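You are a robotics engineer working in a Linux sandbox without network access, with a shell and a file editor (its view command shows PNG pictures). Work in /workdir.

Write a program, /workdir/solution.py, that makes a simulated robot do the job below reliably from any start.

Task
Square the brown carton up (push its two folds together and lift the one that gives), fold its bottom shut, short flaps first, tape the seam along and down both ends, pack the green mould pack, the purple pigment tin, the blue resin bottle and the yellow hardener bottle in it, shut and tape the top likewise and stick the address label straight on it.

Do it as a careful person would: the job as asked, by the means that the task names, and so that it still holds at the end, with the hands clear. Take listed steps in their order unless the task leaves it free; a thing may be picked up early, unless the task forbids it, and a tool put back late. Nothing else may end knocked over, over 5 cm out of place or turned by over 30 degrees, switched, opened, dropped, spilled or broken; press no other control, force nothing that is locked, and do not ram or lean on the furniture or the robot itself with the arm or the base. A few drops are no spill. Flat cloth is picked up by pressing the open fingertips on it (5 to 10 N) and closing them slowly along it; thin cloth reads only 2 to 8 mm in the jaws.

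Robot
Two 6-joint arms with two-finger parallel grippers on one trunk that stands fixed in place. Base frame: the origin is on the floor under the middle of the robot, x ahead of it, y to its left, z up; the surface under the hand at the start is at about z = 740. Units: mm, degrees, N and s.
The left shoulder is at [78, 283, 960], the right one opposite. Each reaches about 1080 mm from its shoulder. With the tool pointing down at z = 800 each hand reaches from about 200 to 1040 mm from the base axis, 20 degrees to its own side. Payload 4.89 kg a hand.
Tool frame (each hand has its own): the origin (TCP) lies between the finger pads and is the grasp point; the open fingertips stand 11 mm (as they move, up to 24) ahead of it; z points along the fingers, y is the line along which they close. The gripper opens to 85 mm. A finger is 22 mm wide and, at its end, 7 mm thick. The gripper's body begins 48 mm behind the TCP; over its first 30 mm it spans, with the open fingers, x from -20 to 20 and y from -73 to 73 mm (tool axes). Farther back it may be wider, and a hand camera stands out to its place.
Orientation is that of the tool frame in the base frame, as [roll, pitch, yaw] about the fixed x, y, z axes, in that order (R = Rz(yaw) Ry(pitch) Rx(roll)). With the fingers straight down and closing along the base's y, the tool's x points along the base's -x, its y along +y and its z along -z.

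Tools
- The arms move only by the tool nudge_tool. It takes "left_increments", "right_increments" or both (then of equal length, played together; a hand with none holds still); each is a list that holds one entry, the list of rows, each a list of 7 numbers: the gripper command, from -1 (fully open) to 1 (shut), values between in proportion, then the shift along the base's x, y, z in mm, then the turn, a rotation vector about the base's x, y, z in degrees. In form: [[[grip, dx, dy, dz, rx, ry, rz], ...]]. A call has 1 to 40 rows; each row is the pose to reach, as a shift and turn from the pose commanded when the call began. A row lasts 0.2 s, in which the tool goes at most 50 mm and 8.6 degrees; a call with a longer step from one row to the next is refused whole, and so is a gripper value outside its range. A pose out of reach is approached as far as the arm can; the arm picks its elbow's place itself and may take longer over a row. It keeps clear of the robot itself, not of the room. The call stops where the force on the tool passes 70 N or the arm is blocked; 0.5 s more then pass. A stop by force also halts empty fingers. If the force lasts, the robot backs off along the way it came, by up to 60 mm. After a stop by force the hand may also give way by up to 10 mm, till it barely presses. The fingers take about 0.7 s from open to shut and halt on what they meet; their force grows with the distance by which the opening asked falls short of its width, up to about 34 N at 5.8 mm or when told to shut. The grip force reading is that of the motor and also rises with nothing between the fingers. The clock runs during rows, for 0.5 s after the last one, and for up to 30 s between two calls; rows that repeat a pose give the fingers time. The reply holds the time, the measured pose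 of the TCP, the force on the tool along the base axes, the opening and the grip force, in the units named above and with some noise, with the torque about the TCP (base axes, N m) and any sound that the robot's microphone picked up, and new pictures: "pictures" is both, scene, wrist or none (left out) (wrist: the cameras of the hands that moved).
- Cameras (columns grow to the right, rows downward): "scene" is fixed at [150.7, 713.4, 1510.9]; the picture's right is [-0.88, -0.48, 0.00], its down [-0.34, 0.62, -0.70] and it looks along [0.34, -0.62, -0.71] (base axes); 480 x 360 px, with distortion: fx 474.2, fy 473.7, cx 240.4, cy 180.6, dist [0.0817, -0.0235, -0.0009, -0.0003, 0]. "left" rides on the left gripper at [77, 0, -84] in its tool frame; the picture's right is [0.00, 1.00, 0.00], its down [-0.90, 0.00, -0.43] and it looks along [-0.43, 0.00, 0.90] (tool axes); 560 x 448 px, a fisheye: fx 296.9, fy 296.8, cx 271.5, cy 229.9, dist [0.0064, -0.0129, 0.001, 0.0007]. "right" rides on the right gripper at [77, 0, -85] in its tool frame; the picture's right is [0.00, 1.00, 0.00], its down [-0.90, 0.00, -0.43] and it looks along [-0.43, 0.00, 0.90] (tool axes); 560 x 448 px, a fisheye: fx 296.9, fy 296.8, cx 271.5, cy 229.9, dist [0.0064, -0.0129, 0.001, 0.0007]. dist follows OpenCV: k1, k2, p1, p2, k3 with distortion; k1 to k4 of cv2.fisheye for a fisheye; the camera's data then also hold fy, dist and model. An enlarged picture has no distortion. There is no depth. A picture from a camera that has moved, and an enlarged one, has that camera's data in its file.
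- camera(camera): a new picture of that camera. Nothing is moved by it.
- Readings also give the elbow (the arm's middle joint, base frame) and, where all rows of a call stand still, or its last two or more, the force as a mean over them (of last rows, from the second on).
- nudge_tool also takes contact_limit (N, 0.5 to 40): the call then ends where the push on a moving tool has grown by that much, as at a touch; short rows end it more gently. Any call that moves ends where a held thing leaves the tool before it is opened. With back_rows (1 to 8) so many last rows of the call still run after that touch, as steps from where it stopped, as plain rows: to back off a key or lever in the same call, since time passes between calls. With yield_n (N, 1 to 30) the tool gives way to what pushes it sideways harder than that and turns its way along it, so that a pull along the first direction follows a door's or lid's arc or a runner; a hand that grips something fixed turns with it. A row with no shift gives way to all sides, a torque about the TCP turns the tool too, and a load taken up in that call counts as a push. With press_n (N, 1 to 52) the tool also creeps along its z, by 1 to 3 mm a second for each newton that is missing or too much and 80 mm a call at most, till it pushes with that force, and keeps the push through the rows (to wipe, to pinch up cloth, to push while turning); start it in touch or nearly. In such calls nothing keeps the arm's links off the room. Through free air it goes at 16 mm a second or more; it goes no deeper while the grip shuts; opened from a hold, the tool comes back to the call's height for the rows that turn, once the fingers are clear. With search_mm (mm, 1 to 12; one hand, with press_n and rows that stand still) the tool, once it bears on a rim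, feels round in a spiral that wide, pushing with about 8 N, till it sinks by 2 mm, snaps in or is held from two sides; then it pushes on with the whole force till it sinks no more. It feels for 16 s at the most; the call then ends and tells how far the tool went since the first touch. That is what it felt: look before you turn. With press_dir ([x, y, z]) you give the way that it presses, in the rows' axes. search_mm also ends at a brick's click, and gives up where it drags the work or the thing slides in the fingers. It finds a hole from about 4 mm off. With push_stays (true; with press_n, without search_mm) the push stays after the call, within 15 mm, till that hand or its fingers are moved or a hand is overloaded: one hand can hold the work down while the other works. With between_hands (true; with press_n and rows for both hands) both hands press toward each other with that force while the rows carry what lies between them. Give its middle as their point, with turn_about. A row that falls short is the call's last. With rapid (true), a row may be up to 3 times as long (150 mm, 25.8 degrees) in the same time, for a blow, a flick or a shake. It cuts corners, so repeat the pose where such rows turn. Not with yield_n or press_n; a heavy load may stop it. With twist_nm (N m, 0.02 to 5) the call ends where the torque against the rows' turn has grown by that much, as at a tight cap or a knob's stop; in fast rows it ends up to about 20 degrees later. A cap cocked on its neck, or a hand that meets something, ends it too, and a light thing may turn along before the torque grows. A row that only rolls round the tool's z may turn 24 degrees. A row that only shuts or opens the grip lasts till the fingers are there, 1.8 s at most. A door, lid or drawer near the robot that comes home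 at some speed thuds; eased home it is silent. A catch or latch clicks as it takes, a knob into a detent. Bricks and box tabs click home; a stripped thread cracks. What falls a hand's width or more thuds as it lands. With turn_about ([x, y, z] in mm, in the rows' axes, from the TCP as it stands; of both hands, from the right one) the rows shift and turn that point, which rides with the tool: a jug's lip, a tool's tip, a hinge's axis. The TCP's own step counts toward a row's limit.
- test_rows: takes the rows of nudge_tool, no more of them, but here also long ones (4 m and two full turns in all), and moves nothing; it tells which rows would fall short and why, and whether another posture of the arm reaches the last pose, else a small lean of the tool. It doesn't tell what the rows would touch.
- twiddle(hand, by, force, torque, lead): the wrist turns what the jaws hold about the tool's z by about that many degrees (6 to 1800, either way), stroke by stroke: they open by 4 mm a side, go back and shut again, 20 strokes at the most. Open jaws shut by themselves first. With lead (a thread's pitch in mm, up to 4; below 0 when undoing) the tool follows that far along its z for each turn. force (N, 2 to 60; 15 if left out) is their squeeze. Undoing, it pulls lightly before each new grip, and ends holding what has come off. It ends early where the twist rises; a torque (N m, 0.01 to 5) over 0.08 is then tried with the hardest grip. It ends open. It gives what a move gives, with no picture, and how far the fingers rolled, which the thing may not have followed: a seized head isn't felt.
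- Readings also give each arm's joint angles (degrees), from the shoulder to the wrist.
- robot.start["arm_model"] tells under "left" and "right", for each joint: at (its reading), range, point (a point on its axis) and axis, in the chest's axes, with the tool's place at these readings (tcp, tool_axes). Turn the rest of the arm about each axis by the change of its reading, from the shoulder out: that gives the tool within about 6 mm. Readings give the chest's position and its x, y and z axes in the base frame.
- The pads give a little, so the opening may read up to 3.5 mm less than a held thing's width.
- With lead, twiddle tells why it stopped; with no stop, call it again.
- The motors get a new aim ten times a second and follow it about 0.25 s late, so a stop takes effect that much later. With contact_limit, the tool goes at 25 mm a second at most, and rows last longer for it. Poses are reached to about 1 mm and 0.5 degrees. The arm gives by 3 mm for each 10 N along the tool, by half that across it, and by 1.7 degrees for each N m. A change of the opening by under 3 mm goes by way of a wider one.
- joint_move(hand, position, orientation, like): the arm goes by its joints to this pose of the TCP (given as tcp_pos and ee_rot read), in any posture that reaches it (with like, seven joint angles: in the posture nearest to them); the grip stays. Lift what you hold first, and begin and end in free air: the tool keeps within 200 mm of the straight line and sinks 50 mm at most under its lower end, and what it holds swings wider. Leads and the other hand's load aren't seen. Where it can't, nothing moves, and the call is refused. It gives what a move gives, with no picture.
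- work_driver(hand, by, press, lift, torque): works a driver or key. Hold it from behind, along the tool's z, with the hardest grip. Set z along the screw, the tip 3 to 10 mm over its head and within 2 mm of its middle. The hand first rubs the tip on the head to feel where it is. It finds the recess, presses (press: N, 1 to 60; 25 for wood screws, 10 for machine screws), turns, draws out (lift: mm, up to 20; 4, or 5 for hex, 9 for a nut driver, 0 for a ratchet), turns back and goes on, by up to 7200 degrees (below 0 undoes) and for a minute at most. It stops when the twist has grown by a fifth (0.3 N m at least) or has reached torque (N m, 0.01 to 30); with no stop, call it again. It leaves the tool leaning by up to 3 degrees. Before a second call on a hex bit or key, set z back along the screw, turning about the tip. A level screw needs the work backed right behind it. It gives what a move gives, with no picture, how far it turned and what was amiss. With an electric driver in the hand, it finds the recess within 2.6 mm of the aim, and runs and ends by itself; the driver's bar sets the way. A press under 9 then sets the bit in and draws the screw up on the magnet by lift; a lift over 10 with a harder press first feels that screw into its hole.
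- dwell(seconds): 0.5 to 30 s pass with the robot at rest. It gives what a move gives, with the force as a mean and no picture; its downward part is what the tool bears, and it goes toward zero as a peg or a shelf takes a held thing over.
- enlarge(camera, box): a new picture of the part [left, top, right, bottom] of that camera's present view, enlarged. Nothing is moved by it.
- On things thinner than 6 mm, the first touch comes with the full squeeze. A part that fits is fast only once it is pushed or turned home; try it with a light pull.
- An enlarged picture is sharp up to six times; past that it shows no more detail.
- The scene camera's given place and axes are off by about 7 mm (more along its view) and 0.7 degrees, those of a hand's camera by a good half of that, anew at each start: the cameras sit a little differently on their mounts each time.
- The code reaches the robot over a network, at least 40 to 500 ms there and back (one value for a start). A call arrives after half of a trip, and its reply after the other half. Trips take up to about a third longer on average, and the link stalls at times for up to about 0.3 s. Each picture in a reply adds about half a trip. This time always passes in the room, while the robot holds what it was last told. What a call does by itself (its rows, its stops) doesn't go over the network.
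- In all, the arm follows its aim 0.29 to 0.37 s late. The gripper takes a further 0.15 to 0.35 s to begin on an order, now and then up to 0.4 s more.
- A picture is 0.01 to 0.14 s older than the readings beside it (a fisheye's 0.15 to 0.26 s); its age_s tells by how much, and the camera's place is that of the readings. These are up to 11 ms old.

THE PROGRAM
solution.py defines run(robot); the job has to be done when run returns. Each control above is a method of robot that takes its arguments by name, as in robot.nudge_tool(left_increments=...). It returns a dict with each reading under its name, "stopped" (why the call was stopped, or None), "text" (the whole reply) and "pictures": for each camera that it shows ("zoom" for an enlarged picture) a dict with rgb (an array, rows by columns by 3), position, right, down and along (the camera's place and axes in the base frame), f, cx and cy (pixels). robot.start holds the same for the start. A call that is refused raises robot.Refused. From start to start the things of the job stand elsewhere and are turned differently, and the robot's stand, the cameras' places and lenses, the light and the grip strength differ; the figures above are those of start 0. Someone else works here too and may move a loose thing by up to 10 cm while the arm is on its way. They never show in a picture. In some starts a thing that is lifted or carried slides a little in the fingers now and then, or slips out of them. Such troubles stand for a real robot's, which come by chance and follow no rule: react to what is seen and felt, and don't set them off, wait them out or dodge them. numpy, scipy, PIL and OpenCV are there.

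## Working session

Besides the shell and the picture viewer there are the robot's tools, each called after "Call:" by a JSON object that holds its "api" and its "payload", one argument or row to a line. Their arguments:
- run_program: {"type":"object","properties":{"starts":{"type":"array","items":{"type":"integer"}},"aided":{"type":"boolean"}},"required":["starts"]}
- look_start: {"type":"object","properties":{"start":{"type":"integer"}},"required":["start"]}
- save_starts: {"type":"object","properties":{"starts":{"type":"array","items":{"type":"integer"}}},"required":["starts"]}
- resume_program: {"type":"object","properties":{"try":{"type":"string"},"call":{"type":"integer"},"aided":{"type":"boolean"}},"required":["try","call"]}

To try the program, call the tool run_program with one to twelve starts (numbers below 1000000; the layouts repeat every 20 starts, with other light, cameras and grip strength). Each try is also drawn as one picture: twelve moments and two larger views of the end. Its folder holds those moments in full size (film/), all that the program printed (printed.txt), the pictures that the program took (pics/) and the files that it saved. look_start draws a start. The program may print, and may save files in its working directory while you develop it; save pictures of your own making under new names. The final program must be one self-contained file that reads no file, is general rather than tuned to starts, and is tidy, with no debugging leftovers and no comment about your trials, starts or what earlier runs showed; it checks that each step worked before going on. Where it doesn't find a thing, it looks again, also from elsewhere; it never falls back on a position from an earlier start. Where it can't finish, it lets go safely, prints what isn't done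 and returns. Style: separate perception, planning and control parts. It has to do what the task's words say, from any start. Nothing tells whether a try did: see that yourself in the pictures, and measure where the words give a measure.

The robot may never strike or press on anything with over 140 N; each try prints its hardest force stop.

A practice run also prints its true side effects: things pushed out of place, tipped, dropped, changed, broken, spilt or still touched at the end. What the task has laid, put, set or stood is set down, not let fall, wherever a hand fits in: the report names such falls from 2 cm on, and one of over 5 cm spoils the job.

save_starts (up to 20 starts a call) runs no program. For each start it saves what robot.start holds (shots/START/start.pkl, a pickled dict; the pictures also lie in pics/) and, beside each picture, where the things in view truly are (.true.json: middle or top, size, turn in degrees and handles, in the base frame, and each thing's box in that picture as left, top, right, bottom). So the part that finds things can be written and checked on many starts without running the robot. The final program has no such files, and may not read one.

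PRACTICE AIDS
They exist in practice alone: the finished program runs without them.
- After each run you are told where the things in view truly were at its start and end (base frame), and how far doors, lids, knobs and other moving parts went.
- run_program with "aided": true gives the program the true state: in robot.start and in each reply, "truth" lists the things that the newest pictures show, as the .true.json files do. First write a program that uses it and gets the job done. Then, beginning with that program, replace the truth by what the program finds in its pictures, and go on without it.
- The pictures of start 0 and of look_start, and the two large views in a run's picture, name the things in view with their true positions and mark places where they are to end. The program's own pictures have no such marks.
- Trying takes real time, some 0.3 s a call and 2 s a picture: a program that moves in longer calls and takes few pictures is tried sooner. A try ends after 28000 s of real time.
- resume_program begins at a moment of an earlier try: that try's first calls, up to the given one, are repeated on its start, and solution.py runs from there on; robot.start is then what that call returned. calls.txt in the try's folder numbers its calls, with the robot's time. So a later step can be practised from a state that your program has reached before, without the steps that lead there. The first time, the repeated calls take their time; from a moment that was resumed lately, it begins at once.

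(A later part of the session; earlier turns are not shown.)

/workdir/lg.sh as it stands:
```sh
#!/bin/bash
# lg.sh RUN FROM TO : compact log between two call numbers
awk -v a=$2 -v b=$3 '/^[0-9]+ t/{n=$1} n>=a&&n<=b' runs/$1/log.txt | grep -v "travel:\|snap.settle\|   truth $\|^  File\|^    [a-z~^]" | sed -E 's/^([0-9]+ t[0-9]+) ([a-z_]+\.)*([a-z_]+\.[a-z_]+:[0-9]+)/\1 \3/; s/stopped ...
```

```bash
cd /workdir; for s in 52 50 53 54 56; do echo == $s; n=$(grep "===== 13" runs/052_start$s/log.txt | awk '{print $NF}'); ./lg.sh 052_start$s $((n+11)) $((n+27)) 200 | grep -v "place_carton\|truth\|find carton" | sed -E 's/e\[[^]]*\]//g'; done
```

```text
== 52
 find_held_label [2.4 -7.8 0. ] -12.1
376 t900 go_to.go_to.travel.<genexpr>:127 l[583 98 1020] F[-0.2 -0.3 0.2] o19.6 r[478 -7 980] F[0.2 0.6 0.2] o0.1 
377 t905 label.lay_label:795 l[583 98 1020] F[-0.1 -0.3 0.8] o19.6 r[463 -8 872] F[0.1 -1.1 -0.1] o0.1 
378 t907 label.lay_label:795 l[540 -1 878] F[0.3 -0.6 0.7] o19.6 
379 t908 lay_label.touch:786 l[540 -1 872] F[0.8 -0.4 1.4] o19.6 STOP 5l force on the
380 t910 press.shift:78 l[540 -2 872] F[-0.7 0.5 5.9] o19.6 
381 t912 press.shift:78 l[540 -2 872] F[-1. 0.8 8.5] o20.2 
382 t913 press.shift:78 l[540 -2 872] F[-0.2 -0.6 11. ] o19.7 
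383 t915 release.grip:89 r[464 -8 872] F[4.3 0.8 -1.7] o15.6 
384 t918 label.lay_label:795 r[453 -8 873] F[9.2 0.1 -2.5] o15.6 
385 t920 label.lay_label:795 r[440 -8 875] F[8.2 0.3 -1.4] o15.6 
386 t922 label.lay_label:795 r[426 -8 900] F[-0.5 0.1 0.2] o16.1 
387 t924 label.lay_label:795 r[416 -8 934] F[-0.2 -0. 0.1] o16.1 
388 t926 lay_label.shift:791 l[539 -3 906] F[-0.1 0.3 0.1] o19.5 
389 t929 go_to.go_to.travel.<genexpr>:127 l[522 -1 999] F[1. 0.2 0. ] o19.5 r[482 -330 1099] F[-0.3 0.2 -0.2] o16.1 
 ** moved green mould pack [517.0, -6.0, 764.0] -> [491.0, -5.0, 764.0] yaw 89.0 87.0 tilt 0
 ** moved purple pigment tin [461.0, 41.0, 763.0] -> [436.0, 44.0, 763.0] yaw 150.0 149.0 tilt 0
 ** moved blue resin bottle [508.0, 75.0, 783.0] -> [483.0, 76.0, 783.0] yaw -133.0 -134.0 tilt 0
 ** moved yellow hardener bottle [532.0, 41.0, 778.0] -> [507.0, 41.0, 778.0] yaw 3.0 2.0 tilt 0
 ** moved address label [538.0, 0.0, 956.0] -> [484.0, -344.0, 1042.0] yaw -90.0 180.0 tilt 57
391 t933 take_looks.go_to.travel.<genexpr>:127 l[592 135 1028] F[0.7 0.2 0.2] o85.3 r[446 -75 1028] F[0.3 0.4 0.4] o85.1 
== 50
 find_held_label [-1.2 0.6 -0. ] -1.3
380 t886 go_to.go_to.travel.<genexpr>:127 l[582 100 1020] F[0.1 0.5 -0.2] o19.9 r[482 -3 980] F[-0.2 0.2 -0.5] o0.4 
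381 t890 label.lay_label:795 l[582 100 1020] F[0. 0.6 -0.2] o19.9 r[467 -3 870] F[-0.5 0.2 -0.1] o0.4 
382 t892 label.lay_label:795 l[541 -1 879] F[-0.7 -0.6 -0.1] o19.9 
383 t894 lay_label.touch:786 l[540 0 871] F[0.1 0.4 0.2] o19.9 STOP 5l force on the
384 t895 press.shift:78 l[540 0 871] F[-1.8 0.6 6.7] o19.9 
385 t897 press.shift:78 l[540 0 871] F[-1.2 -1.2 9.3] o20.6 
386 t899 release.grip:89 r[466 -3 870] F[0.5 0.2 1. ] o15.8 
387 t900 label.lay_label:795 r[453 -4 871] F[-0.1 -0.2 0.4] o15.8 
388 t902 label.lay_label:795 r[440 -3 874] F[0.2 -0.2 -0.1] o15.8 
389 t905 label.lay_label:795 r[430 -4 900] F[0.2 -0.1 -0. ] o15.8 
390 t907 label.lay_label:795 r[421 -5 934] F[-0.1 -0.2 -0.2] o15.8 
391 t908 lay_label.shift:791 l[540 1 907] F[0.9 0.3 -0.3] o20.0 
392 t912 go_to.go_to.travel.<genexpr>:127 l[522 -1 999] F[0.1 -1.1 0.9] o20.0 r[480 -330 1102] F[-0.5 0. 0.2] o15.8 
 ** moved address label [525.0, -1.0, 945.0] -> [518.0, -1.0, 845.0] yaw -90.0 -88.0 tilt 0
 approached carton margin 45
394 t914 label:797 l[555 0 879] F[1. -0.2 1.1] o20.0 
395 t916 label.touch:798 l[556 0 871] F[0. 0.1 1.1] o20.0 STOP 5l force on the
== 53
 find_held_label [6.9 -0.3 0. ] -0.4
412 t1112 go_to.go_to.travel.<genexpr>:127 l[564 257 1020] F[-0.4 0.1 -0.2] o20.1 r[489 132 984] F[0.2 -0.6 -0.7] o0.3 
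413 t1116 label.lay_label:795 l[564 257 1020] F[-0.3 -0.1 0.5] o20.1 r[474 127 875] F[-1.1 0. -0.1] o0.3 
414 t1119 label.lay_label:795 l[550 151 877] F[-0.1 0.5 0.6] o20.1 
415 t1120 lay_label.touch:786 l[550 150 871] F[-0.5 0.3 2. ] o20.1 STOP 5l force on the
416 t1122 press.shift:78 l[550 150 870] F[-2. 0.1 7.2] o20.1 
417 t1124 press.shift:78 l[550 150 870] F[-2.2 0.5 10.1] o20.1 
418 t1127 release.grip:89 r[474 127 875] F[0.4 0.1 -0.2] o16.1 
419 t1129 label.lay_label:795 r[461 124 877] F[0.1 -0.2 0. ] o16.1 
420 t1131 label.lay_label:795 r[449 120 879] F[-0.3 -0.1 0.1] o16.1 
421 t1134 label.lay_label:795 r[439 117 905] F[-0.2 -0.1 -0.3] o16.1 
422 t1137 label.lay_label:795 r[429 114 940] F[-0. 0.1 -0.1] o16.1 
423 t1138 lay_label.shift:791 l[549 151 906] F[0.1 -0.1 -0.1] o20.1 
424 t1142 go_to.go_to.travel.<genexpr>:127 l[536 146 999] F[-0.1 0.6 -0.1] o20.1 r[481 -329 1102] F[0.3 0.4 0.8] o16.1 
 ** moved address label [545.0, 147.0, 941.0] -> [530.0, 143.0, 845.0] yaw -74.0 -73.0 tilt 1
 approached carton margin 45
426 t1146 label:797 l[566 156 878] F[-0.2 -0.8 -0.1] o20.1 
427 t1148 label.touch:798 l[567 155 870] F[0.7 0.1 -0.1] o20.1 STOP 5l force on the
== 54
 find_held_label [2.8 1.2 0. ] 0.0
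384 t873 go_to.go_to.travel.<genexpr>:127 l[580 169 1019] F[0. -0.1 0.2] o19.6 r[482 65 985] F[-0.1 -0.2 -0.4] o0.4 
385 t878 label.lay_label:795 l[580 169 1019] F[0.9 -1.1 0. ] o19.6 r[465 65 877] F[0.4 1.6 0.2] o0.4 
386 t880 label.lay_label:795 l[540 67 877] F[0.3 0. -0.7] o19.6 
387 t881 lay_label.touch:786 l[540 67 872] F[0.2 -0.3 0.7] o19.6 STOP 5l force on the
388 t883 press.shift:78 l[540 67 870] F[-1.7 0.5 4.3] o20.1 
389 t884 press.shift:78 l[540 67 870] F[-2.8 1. 9.5] o20.1 
390 t886 release.grip:89 r[465 64 877] F[0.1 0.1 -0.9] o16.2 
391 t889 label.lay_label:795 r[452 64 879] F[-0. 0.1 0. ] o16.2 
392 t891 label.lay_label:795 r[439 64 881] F[-0.2 0. 0.2] o16.2 
393 t893 label.lay_label:795 r[429 63 906] F[0. 0.2 0.1] o16.2 
394 t895 label.lay_label:795 r[420 63 940] F[-0.1 -0.1 0.2] o16.2 
395 t896 lay_label.shift:791 l[539 68 906] F[-0.3 0.2 0. ] o20.1 
396 t900 go_to.go_to.travel.<genexpr>:127 l[522 68 999] F[-0.6 -1. 0.9] o20.1 r[480 -332 1100] F[0. -0.5 -0.4] o16.2 
 ** moved address label [530.0, 68.0, 941.0] -> [519.0, 66.0, 845.0] yaw -89.0 -89.0 tilt 1
 approached carton margin 45
398 t902 label:797 l[555 68 878] F[-0.1 0. -0.6] o19.7 
399 t904 label.touch:798 l[555 68 871] F[0. 0.8 0.8] o19.7 STOP 5l force on the
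== 56
 find_held_label [0.6 0.6 0. ] -0.9
336 t774 go_to.go_to.travel.<genexpr>:127 l[633 102 1019] F[0. 0.6 0.1] o19.6 r[528 5 979] F[-0.4 -0.1 0.3] o0.5 
337 t779 label.lay_label:795 l[633 102 1019] F[0.2 -0.9 -0.4] o19.6 r[510 6 870] F[0.4 0.8 0.3] o0.5 
338 t781 label.lay_label:795 l[587 4 878] F[0.5 -1.2 0.1] o19.6 
339 t782 lay_label.touch:786 l[587 3 870] F[-0.2 -0.6 0.2] o19.6 STOP 5l force on the
340 t784 press.shift:78 l[587 3 870] F[-1.8 0.7 6.6] o19.6 
341 t785 press.shift:78 l[587 3 870] F[-2.2 1. 9.6] o19.9 
342 t787 release.grip:89 r[510 6 869] F[0.6 0.1 1.7] o15.9 
343 t789 label.lay_label:795 r[498 6 871] F[-0.1 0.3 0.2] o15.9 
344 t791 label.lay_label:795 r[485 7 872] F[0.1 -0.1 0.2] o15.9 
345 t793 label.lay_label:795 r[474 7 900] F[-0.3 -0.3 0. ] o15.9 
346 t796 label.lay_label:795 r[464 7 934] F[-0.1 0.1 -0.2] o15.9 
347 t797 lay_label.shift:791 l[588 4 906] F[0.4 -0.7 0.7] o19.4 
348 t801 go_to.go_to.travel.<genexpr>:127 l[571 3 999] F[-0.4 -0.5 -0.4] o19.4 r[478 -330 1096] F[0.2 0.2 0.1] o15.9 
 ** moved address label [574.0, 5.0, 942.0] -> [562.0, 5.0, 845.0] yaw -91.0 -91.0 tilt 0
 approached carton margin 45
350 t804 label:797 l[603 3 877] F[-0.4 0.1 0.4] o19.4 
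351 t805 label.touch:798 l[604 3 871] F[-0.5 0.8 1.8] o19.4 STOP 5l force on the
```

```bash
cd /workdir && n=$(grep "===== 9" runs/052_start51/log.txt | awk '{print $NF}'); ./lg.sh 052_start51 $n 999 220 | grep -v "place_carton\|truth\|find carton" | sed -E 's/e\[[^]]*\]//g'
```

```text
 ** moved purple pigment tin [540.0, 47.0, 955.0] -> [515.0, 52.0, 763.0] yaw -176.0 -174.0 tilt 0
 find green mould pack got-true [1.8 -0.4] 0.3 | known-true [2.1 -0.4] 0.8 | got-known [-0.3 0.1] -0.6 0.0s
 find purple pigment tin got-true [0.2 0. ] 0.0 | known-true [-5. 0.8] 0.0 | got-known [5.2 -0.8] 0.0 0.0s
 inside [] green[-1.1 -35.4 -25.8] t4 purpl t0
===== 9 pack the blue resin bottle after call 250
251 t604 go_to.go_to.travel.<genexpr>:127 r[818 -214 934] F[0. 0.4 -0.3] o54.2 
 ** moved fir tree [872.0, -409.0, 773.0] -> [921.0, -455.0, 773.0] yaw -45.0 -45.0 tilt 0
 find blue resin bottle got-true [0.2 -0.2] 0.0 | known-true [1. -0.8] 0.0 | got-known [-0.8 0.5] 0.0 0.0s
 approached blue resin bottle margin 24
253 t606 stow.grasp:481 r[810 -214 848] F[0.1 0.4 0.2] o54.2 
 ** moved fir tree [921.0, -455.0, 773.0] -> [872.0, -409.0, 773.0] yaw -45.0 -45.0 tilt 0
 ** moved fir tree [872.0, -409.0, 773.0] -> [921.0, -455.0, 773.0] yaw -45.0 -45.0 tilt 0
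 find blue resin bottle got-true [0.8 -0.5] 0.0 | known-true [1. -0.8] 0.0 | got-known [-0.2 0.2] 0.0 0.0s
255 t610 stow.grasp:481 r[804 -212 804] F[-0.4 -0.6 -0.7] o54.2 
256 t612 grasp.grip:411 r[804 -212 804] F[0. 0.2 -0.1] o37.5 
257 t614 stow.transfer:493 r[816 -214 934] F[-0.4 0.6 -0.3] o0.0 STOP 5r held thing l
258 t616 transfer.rise:454 r[816 -214 958] F[0.1 0.8 -0.1] o0.0 
259 t620 take_looks.go_to.travel.<genexpr>:127 l[820 -83 976] F[0.6 -0.3 0.4] o85.0 r[743 -318 979] F[0.1 0.8 -0.1] o85.3 
 ** moved blue resin bottle [798.0, -210.0, 780.0] -> [805.0, -216.0, 780.0] yaw 6.0 14.0 tilt 0
 ** moved fir tree [921.0, -455.0, 773.0] -> [872.0, -409.0, 773.0] yaw -45.0 -45.0 tilt 0
 anywhere blue resin bottle (array([806. , -214.5, 780. ]), 'axis', array([0., 0., 10.]), 'yaw 0') true [[805.0, -216.0, 780.0], 14.0, 0]
261 t626 go_to.go_to.travel.<genexpr>:127 l[480 330 1100] F[0.1 0.5 0. ] o85.0 r[563 61 994] F[0.4 -0.5 -0.2] o48.6 
 find green mould pack got-true [2.5 1.1] 0.8 | known-true [4.2 -0.4] 0.9 | got-known [-1.7 1.5] -0.1 0.0s
 find purple pigment tin got-true [1.1 -0.3] -0.0 | known-true [2.1 -0.5] 0.0 | got-known [-1. 0.2] -0.0 0.0s
 inside [] green[-1.1 -35.4 -25.8] t4 purpl t0
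263 t634 go_to.go_to.travel.<genexpr>:127 r[790 -206 934] F[-0.5 -0.4 1.3] o54.1 
 find blue resin bottle got-true [1.5 -0.7] 0.0 | known-true [1. 1.5] 0.0 | got-known [0.5 -2.2] 0.0 0.0s
 approached blue resin bottle margin 22
265 t637 stow.grasp:481 r[798 -208 848] F[-0.5 1. 0.3] o54.1 
 find blue resin bottle got-true [1. -0.7] 0.0 | known-true [1. 1.5] 0.0 | got-known [0. -2.2] 0.0 0.0s
267 t640 stow.grasp:481 r[802 -214 806] F[0.2 0.2 0.1] o54.1 
268 t643 grasp.grip:411 r[802 -213 806] F[-0.1 -0.1 0.2] o36.7 
269 t644 stow.transfer:493 r[789 -204 934] F[0.3 0. 0. ] o0.0 
270 t645 transfer.rise:454 r[789 -204 935] F[-0.4 -0.1 -0.2] o0.0 STOP 1r held thing l
271 t647 transfer.rise:454 r[788 -205 960] F[-0.3 -0.3 0.4] o0.0 
272 t652 take_looks.go_to.travel.<genexpr>:127 l[792 -72 978] F[-0.3 -0.8 0.4] o85.0 r[717 -309 978] F[0. 0.8 0. ] o84.9 
 ** moved blue resin bottle [805.0, -216.0, 780.0] -> [745.0, -245.0, 759.0] yaw 14.0 -56.0 tilt 90
 anywhere blue resin bottle (array([745.6, -244.8, 759. ]), 'axis', array([-8.1, -5.9, 0. ]), 'yaw 126') true [[745.0, -245.0, 759.0], -56.0, 90]
274 t659 go_to.go_to.travel.<genexpr>:127 l[477 332 1100] F[-0.5 -0.3 0.2] o85.0 r[565 59 997] F[-0.7 0.1 -0.1] o48.3 
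 find green mould pack got-true [2.5 0.6] 0.9 | known-true [1.7 1.1] 0.7 | got-known [0.8 -0.5] 0.3 0.0s
 find purple pigment tin got-true [0.9 -0.4] 0.0 | known-true [0.4 -0.2] 0.0 | got-known [0.5 -0.2] 0.0 0.0s
 inside [] green[-1.1 -35.4 -25.8] t4 purpl t0
FAILED pack the blue resin bottle Failed('there is no room for the hands at the blue resin bottle') Traceback (most recent call last):
 ~~~~^^
base.Failed: there is no room for the hands at the blue resin bottle

277 t671 let_go.rise:107 l[477 331 1100] F[0.7 0.1 -0.5] o85.0 r[566 57 1060] F[-0.2 0.2 -0.3] o48.3 
```

View /workdir/runs/052_start51/film.png

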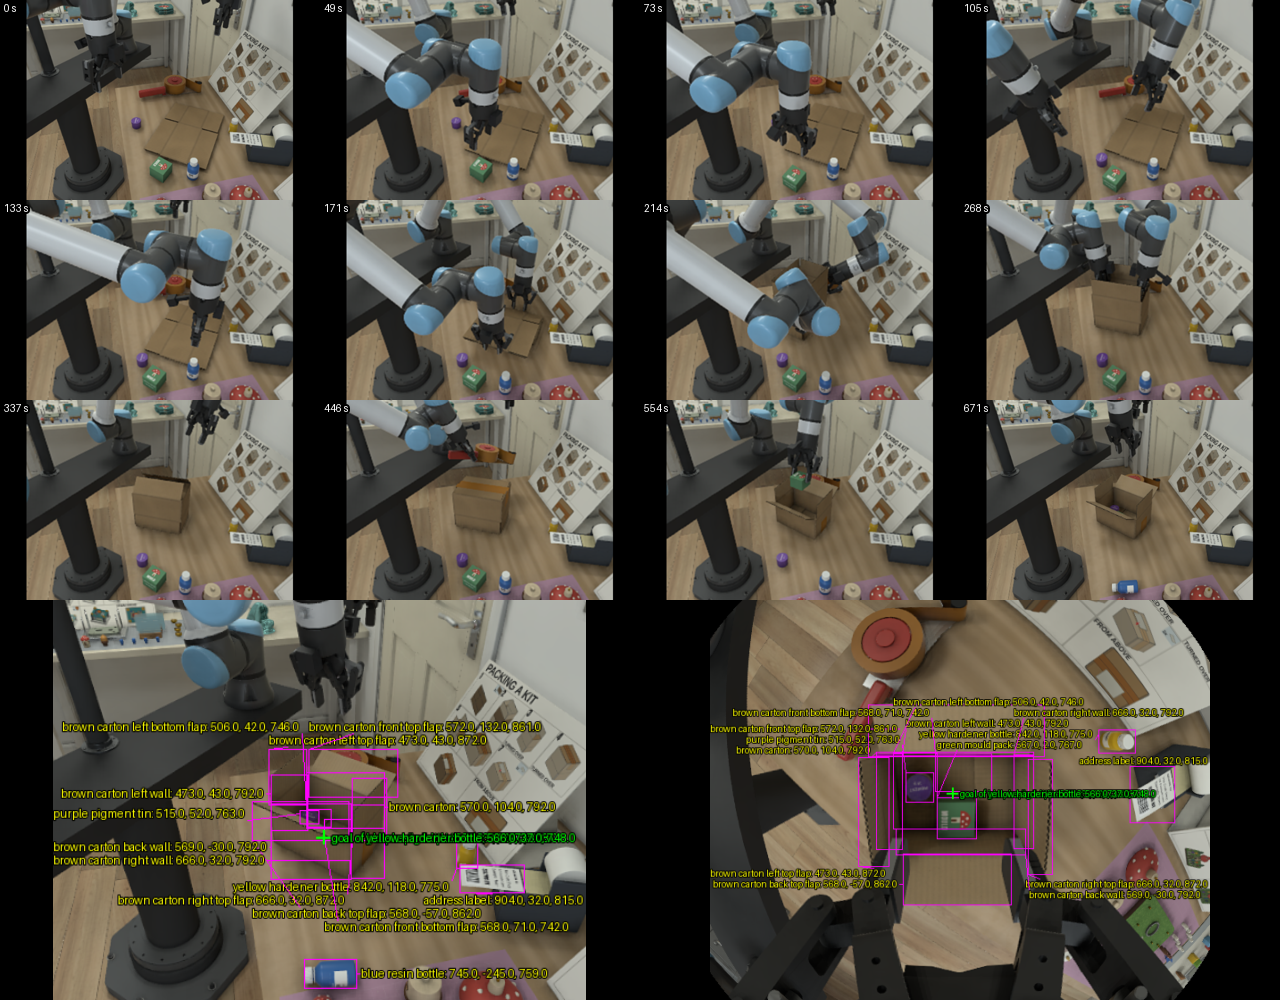

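```bash
cd /workdir; ls; wc -l base.py eyes.py plan.py work.py
```

```text
__pycache__
base.py
build.py
dev.py
e1.py
ed.py
eyes.py
fake.py
lg.sh
m.py
old
pics
plan.py
runs
shots
sn.py
sol_dev.py
solution.py
start0
sv.py
t1.py
t2.py
t3.py
tb.py
v
work.py
   529 base.py
   633 eyes.py
   768 plan.py
   814 work.py
  2744 total
```

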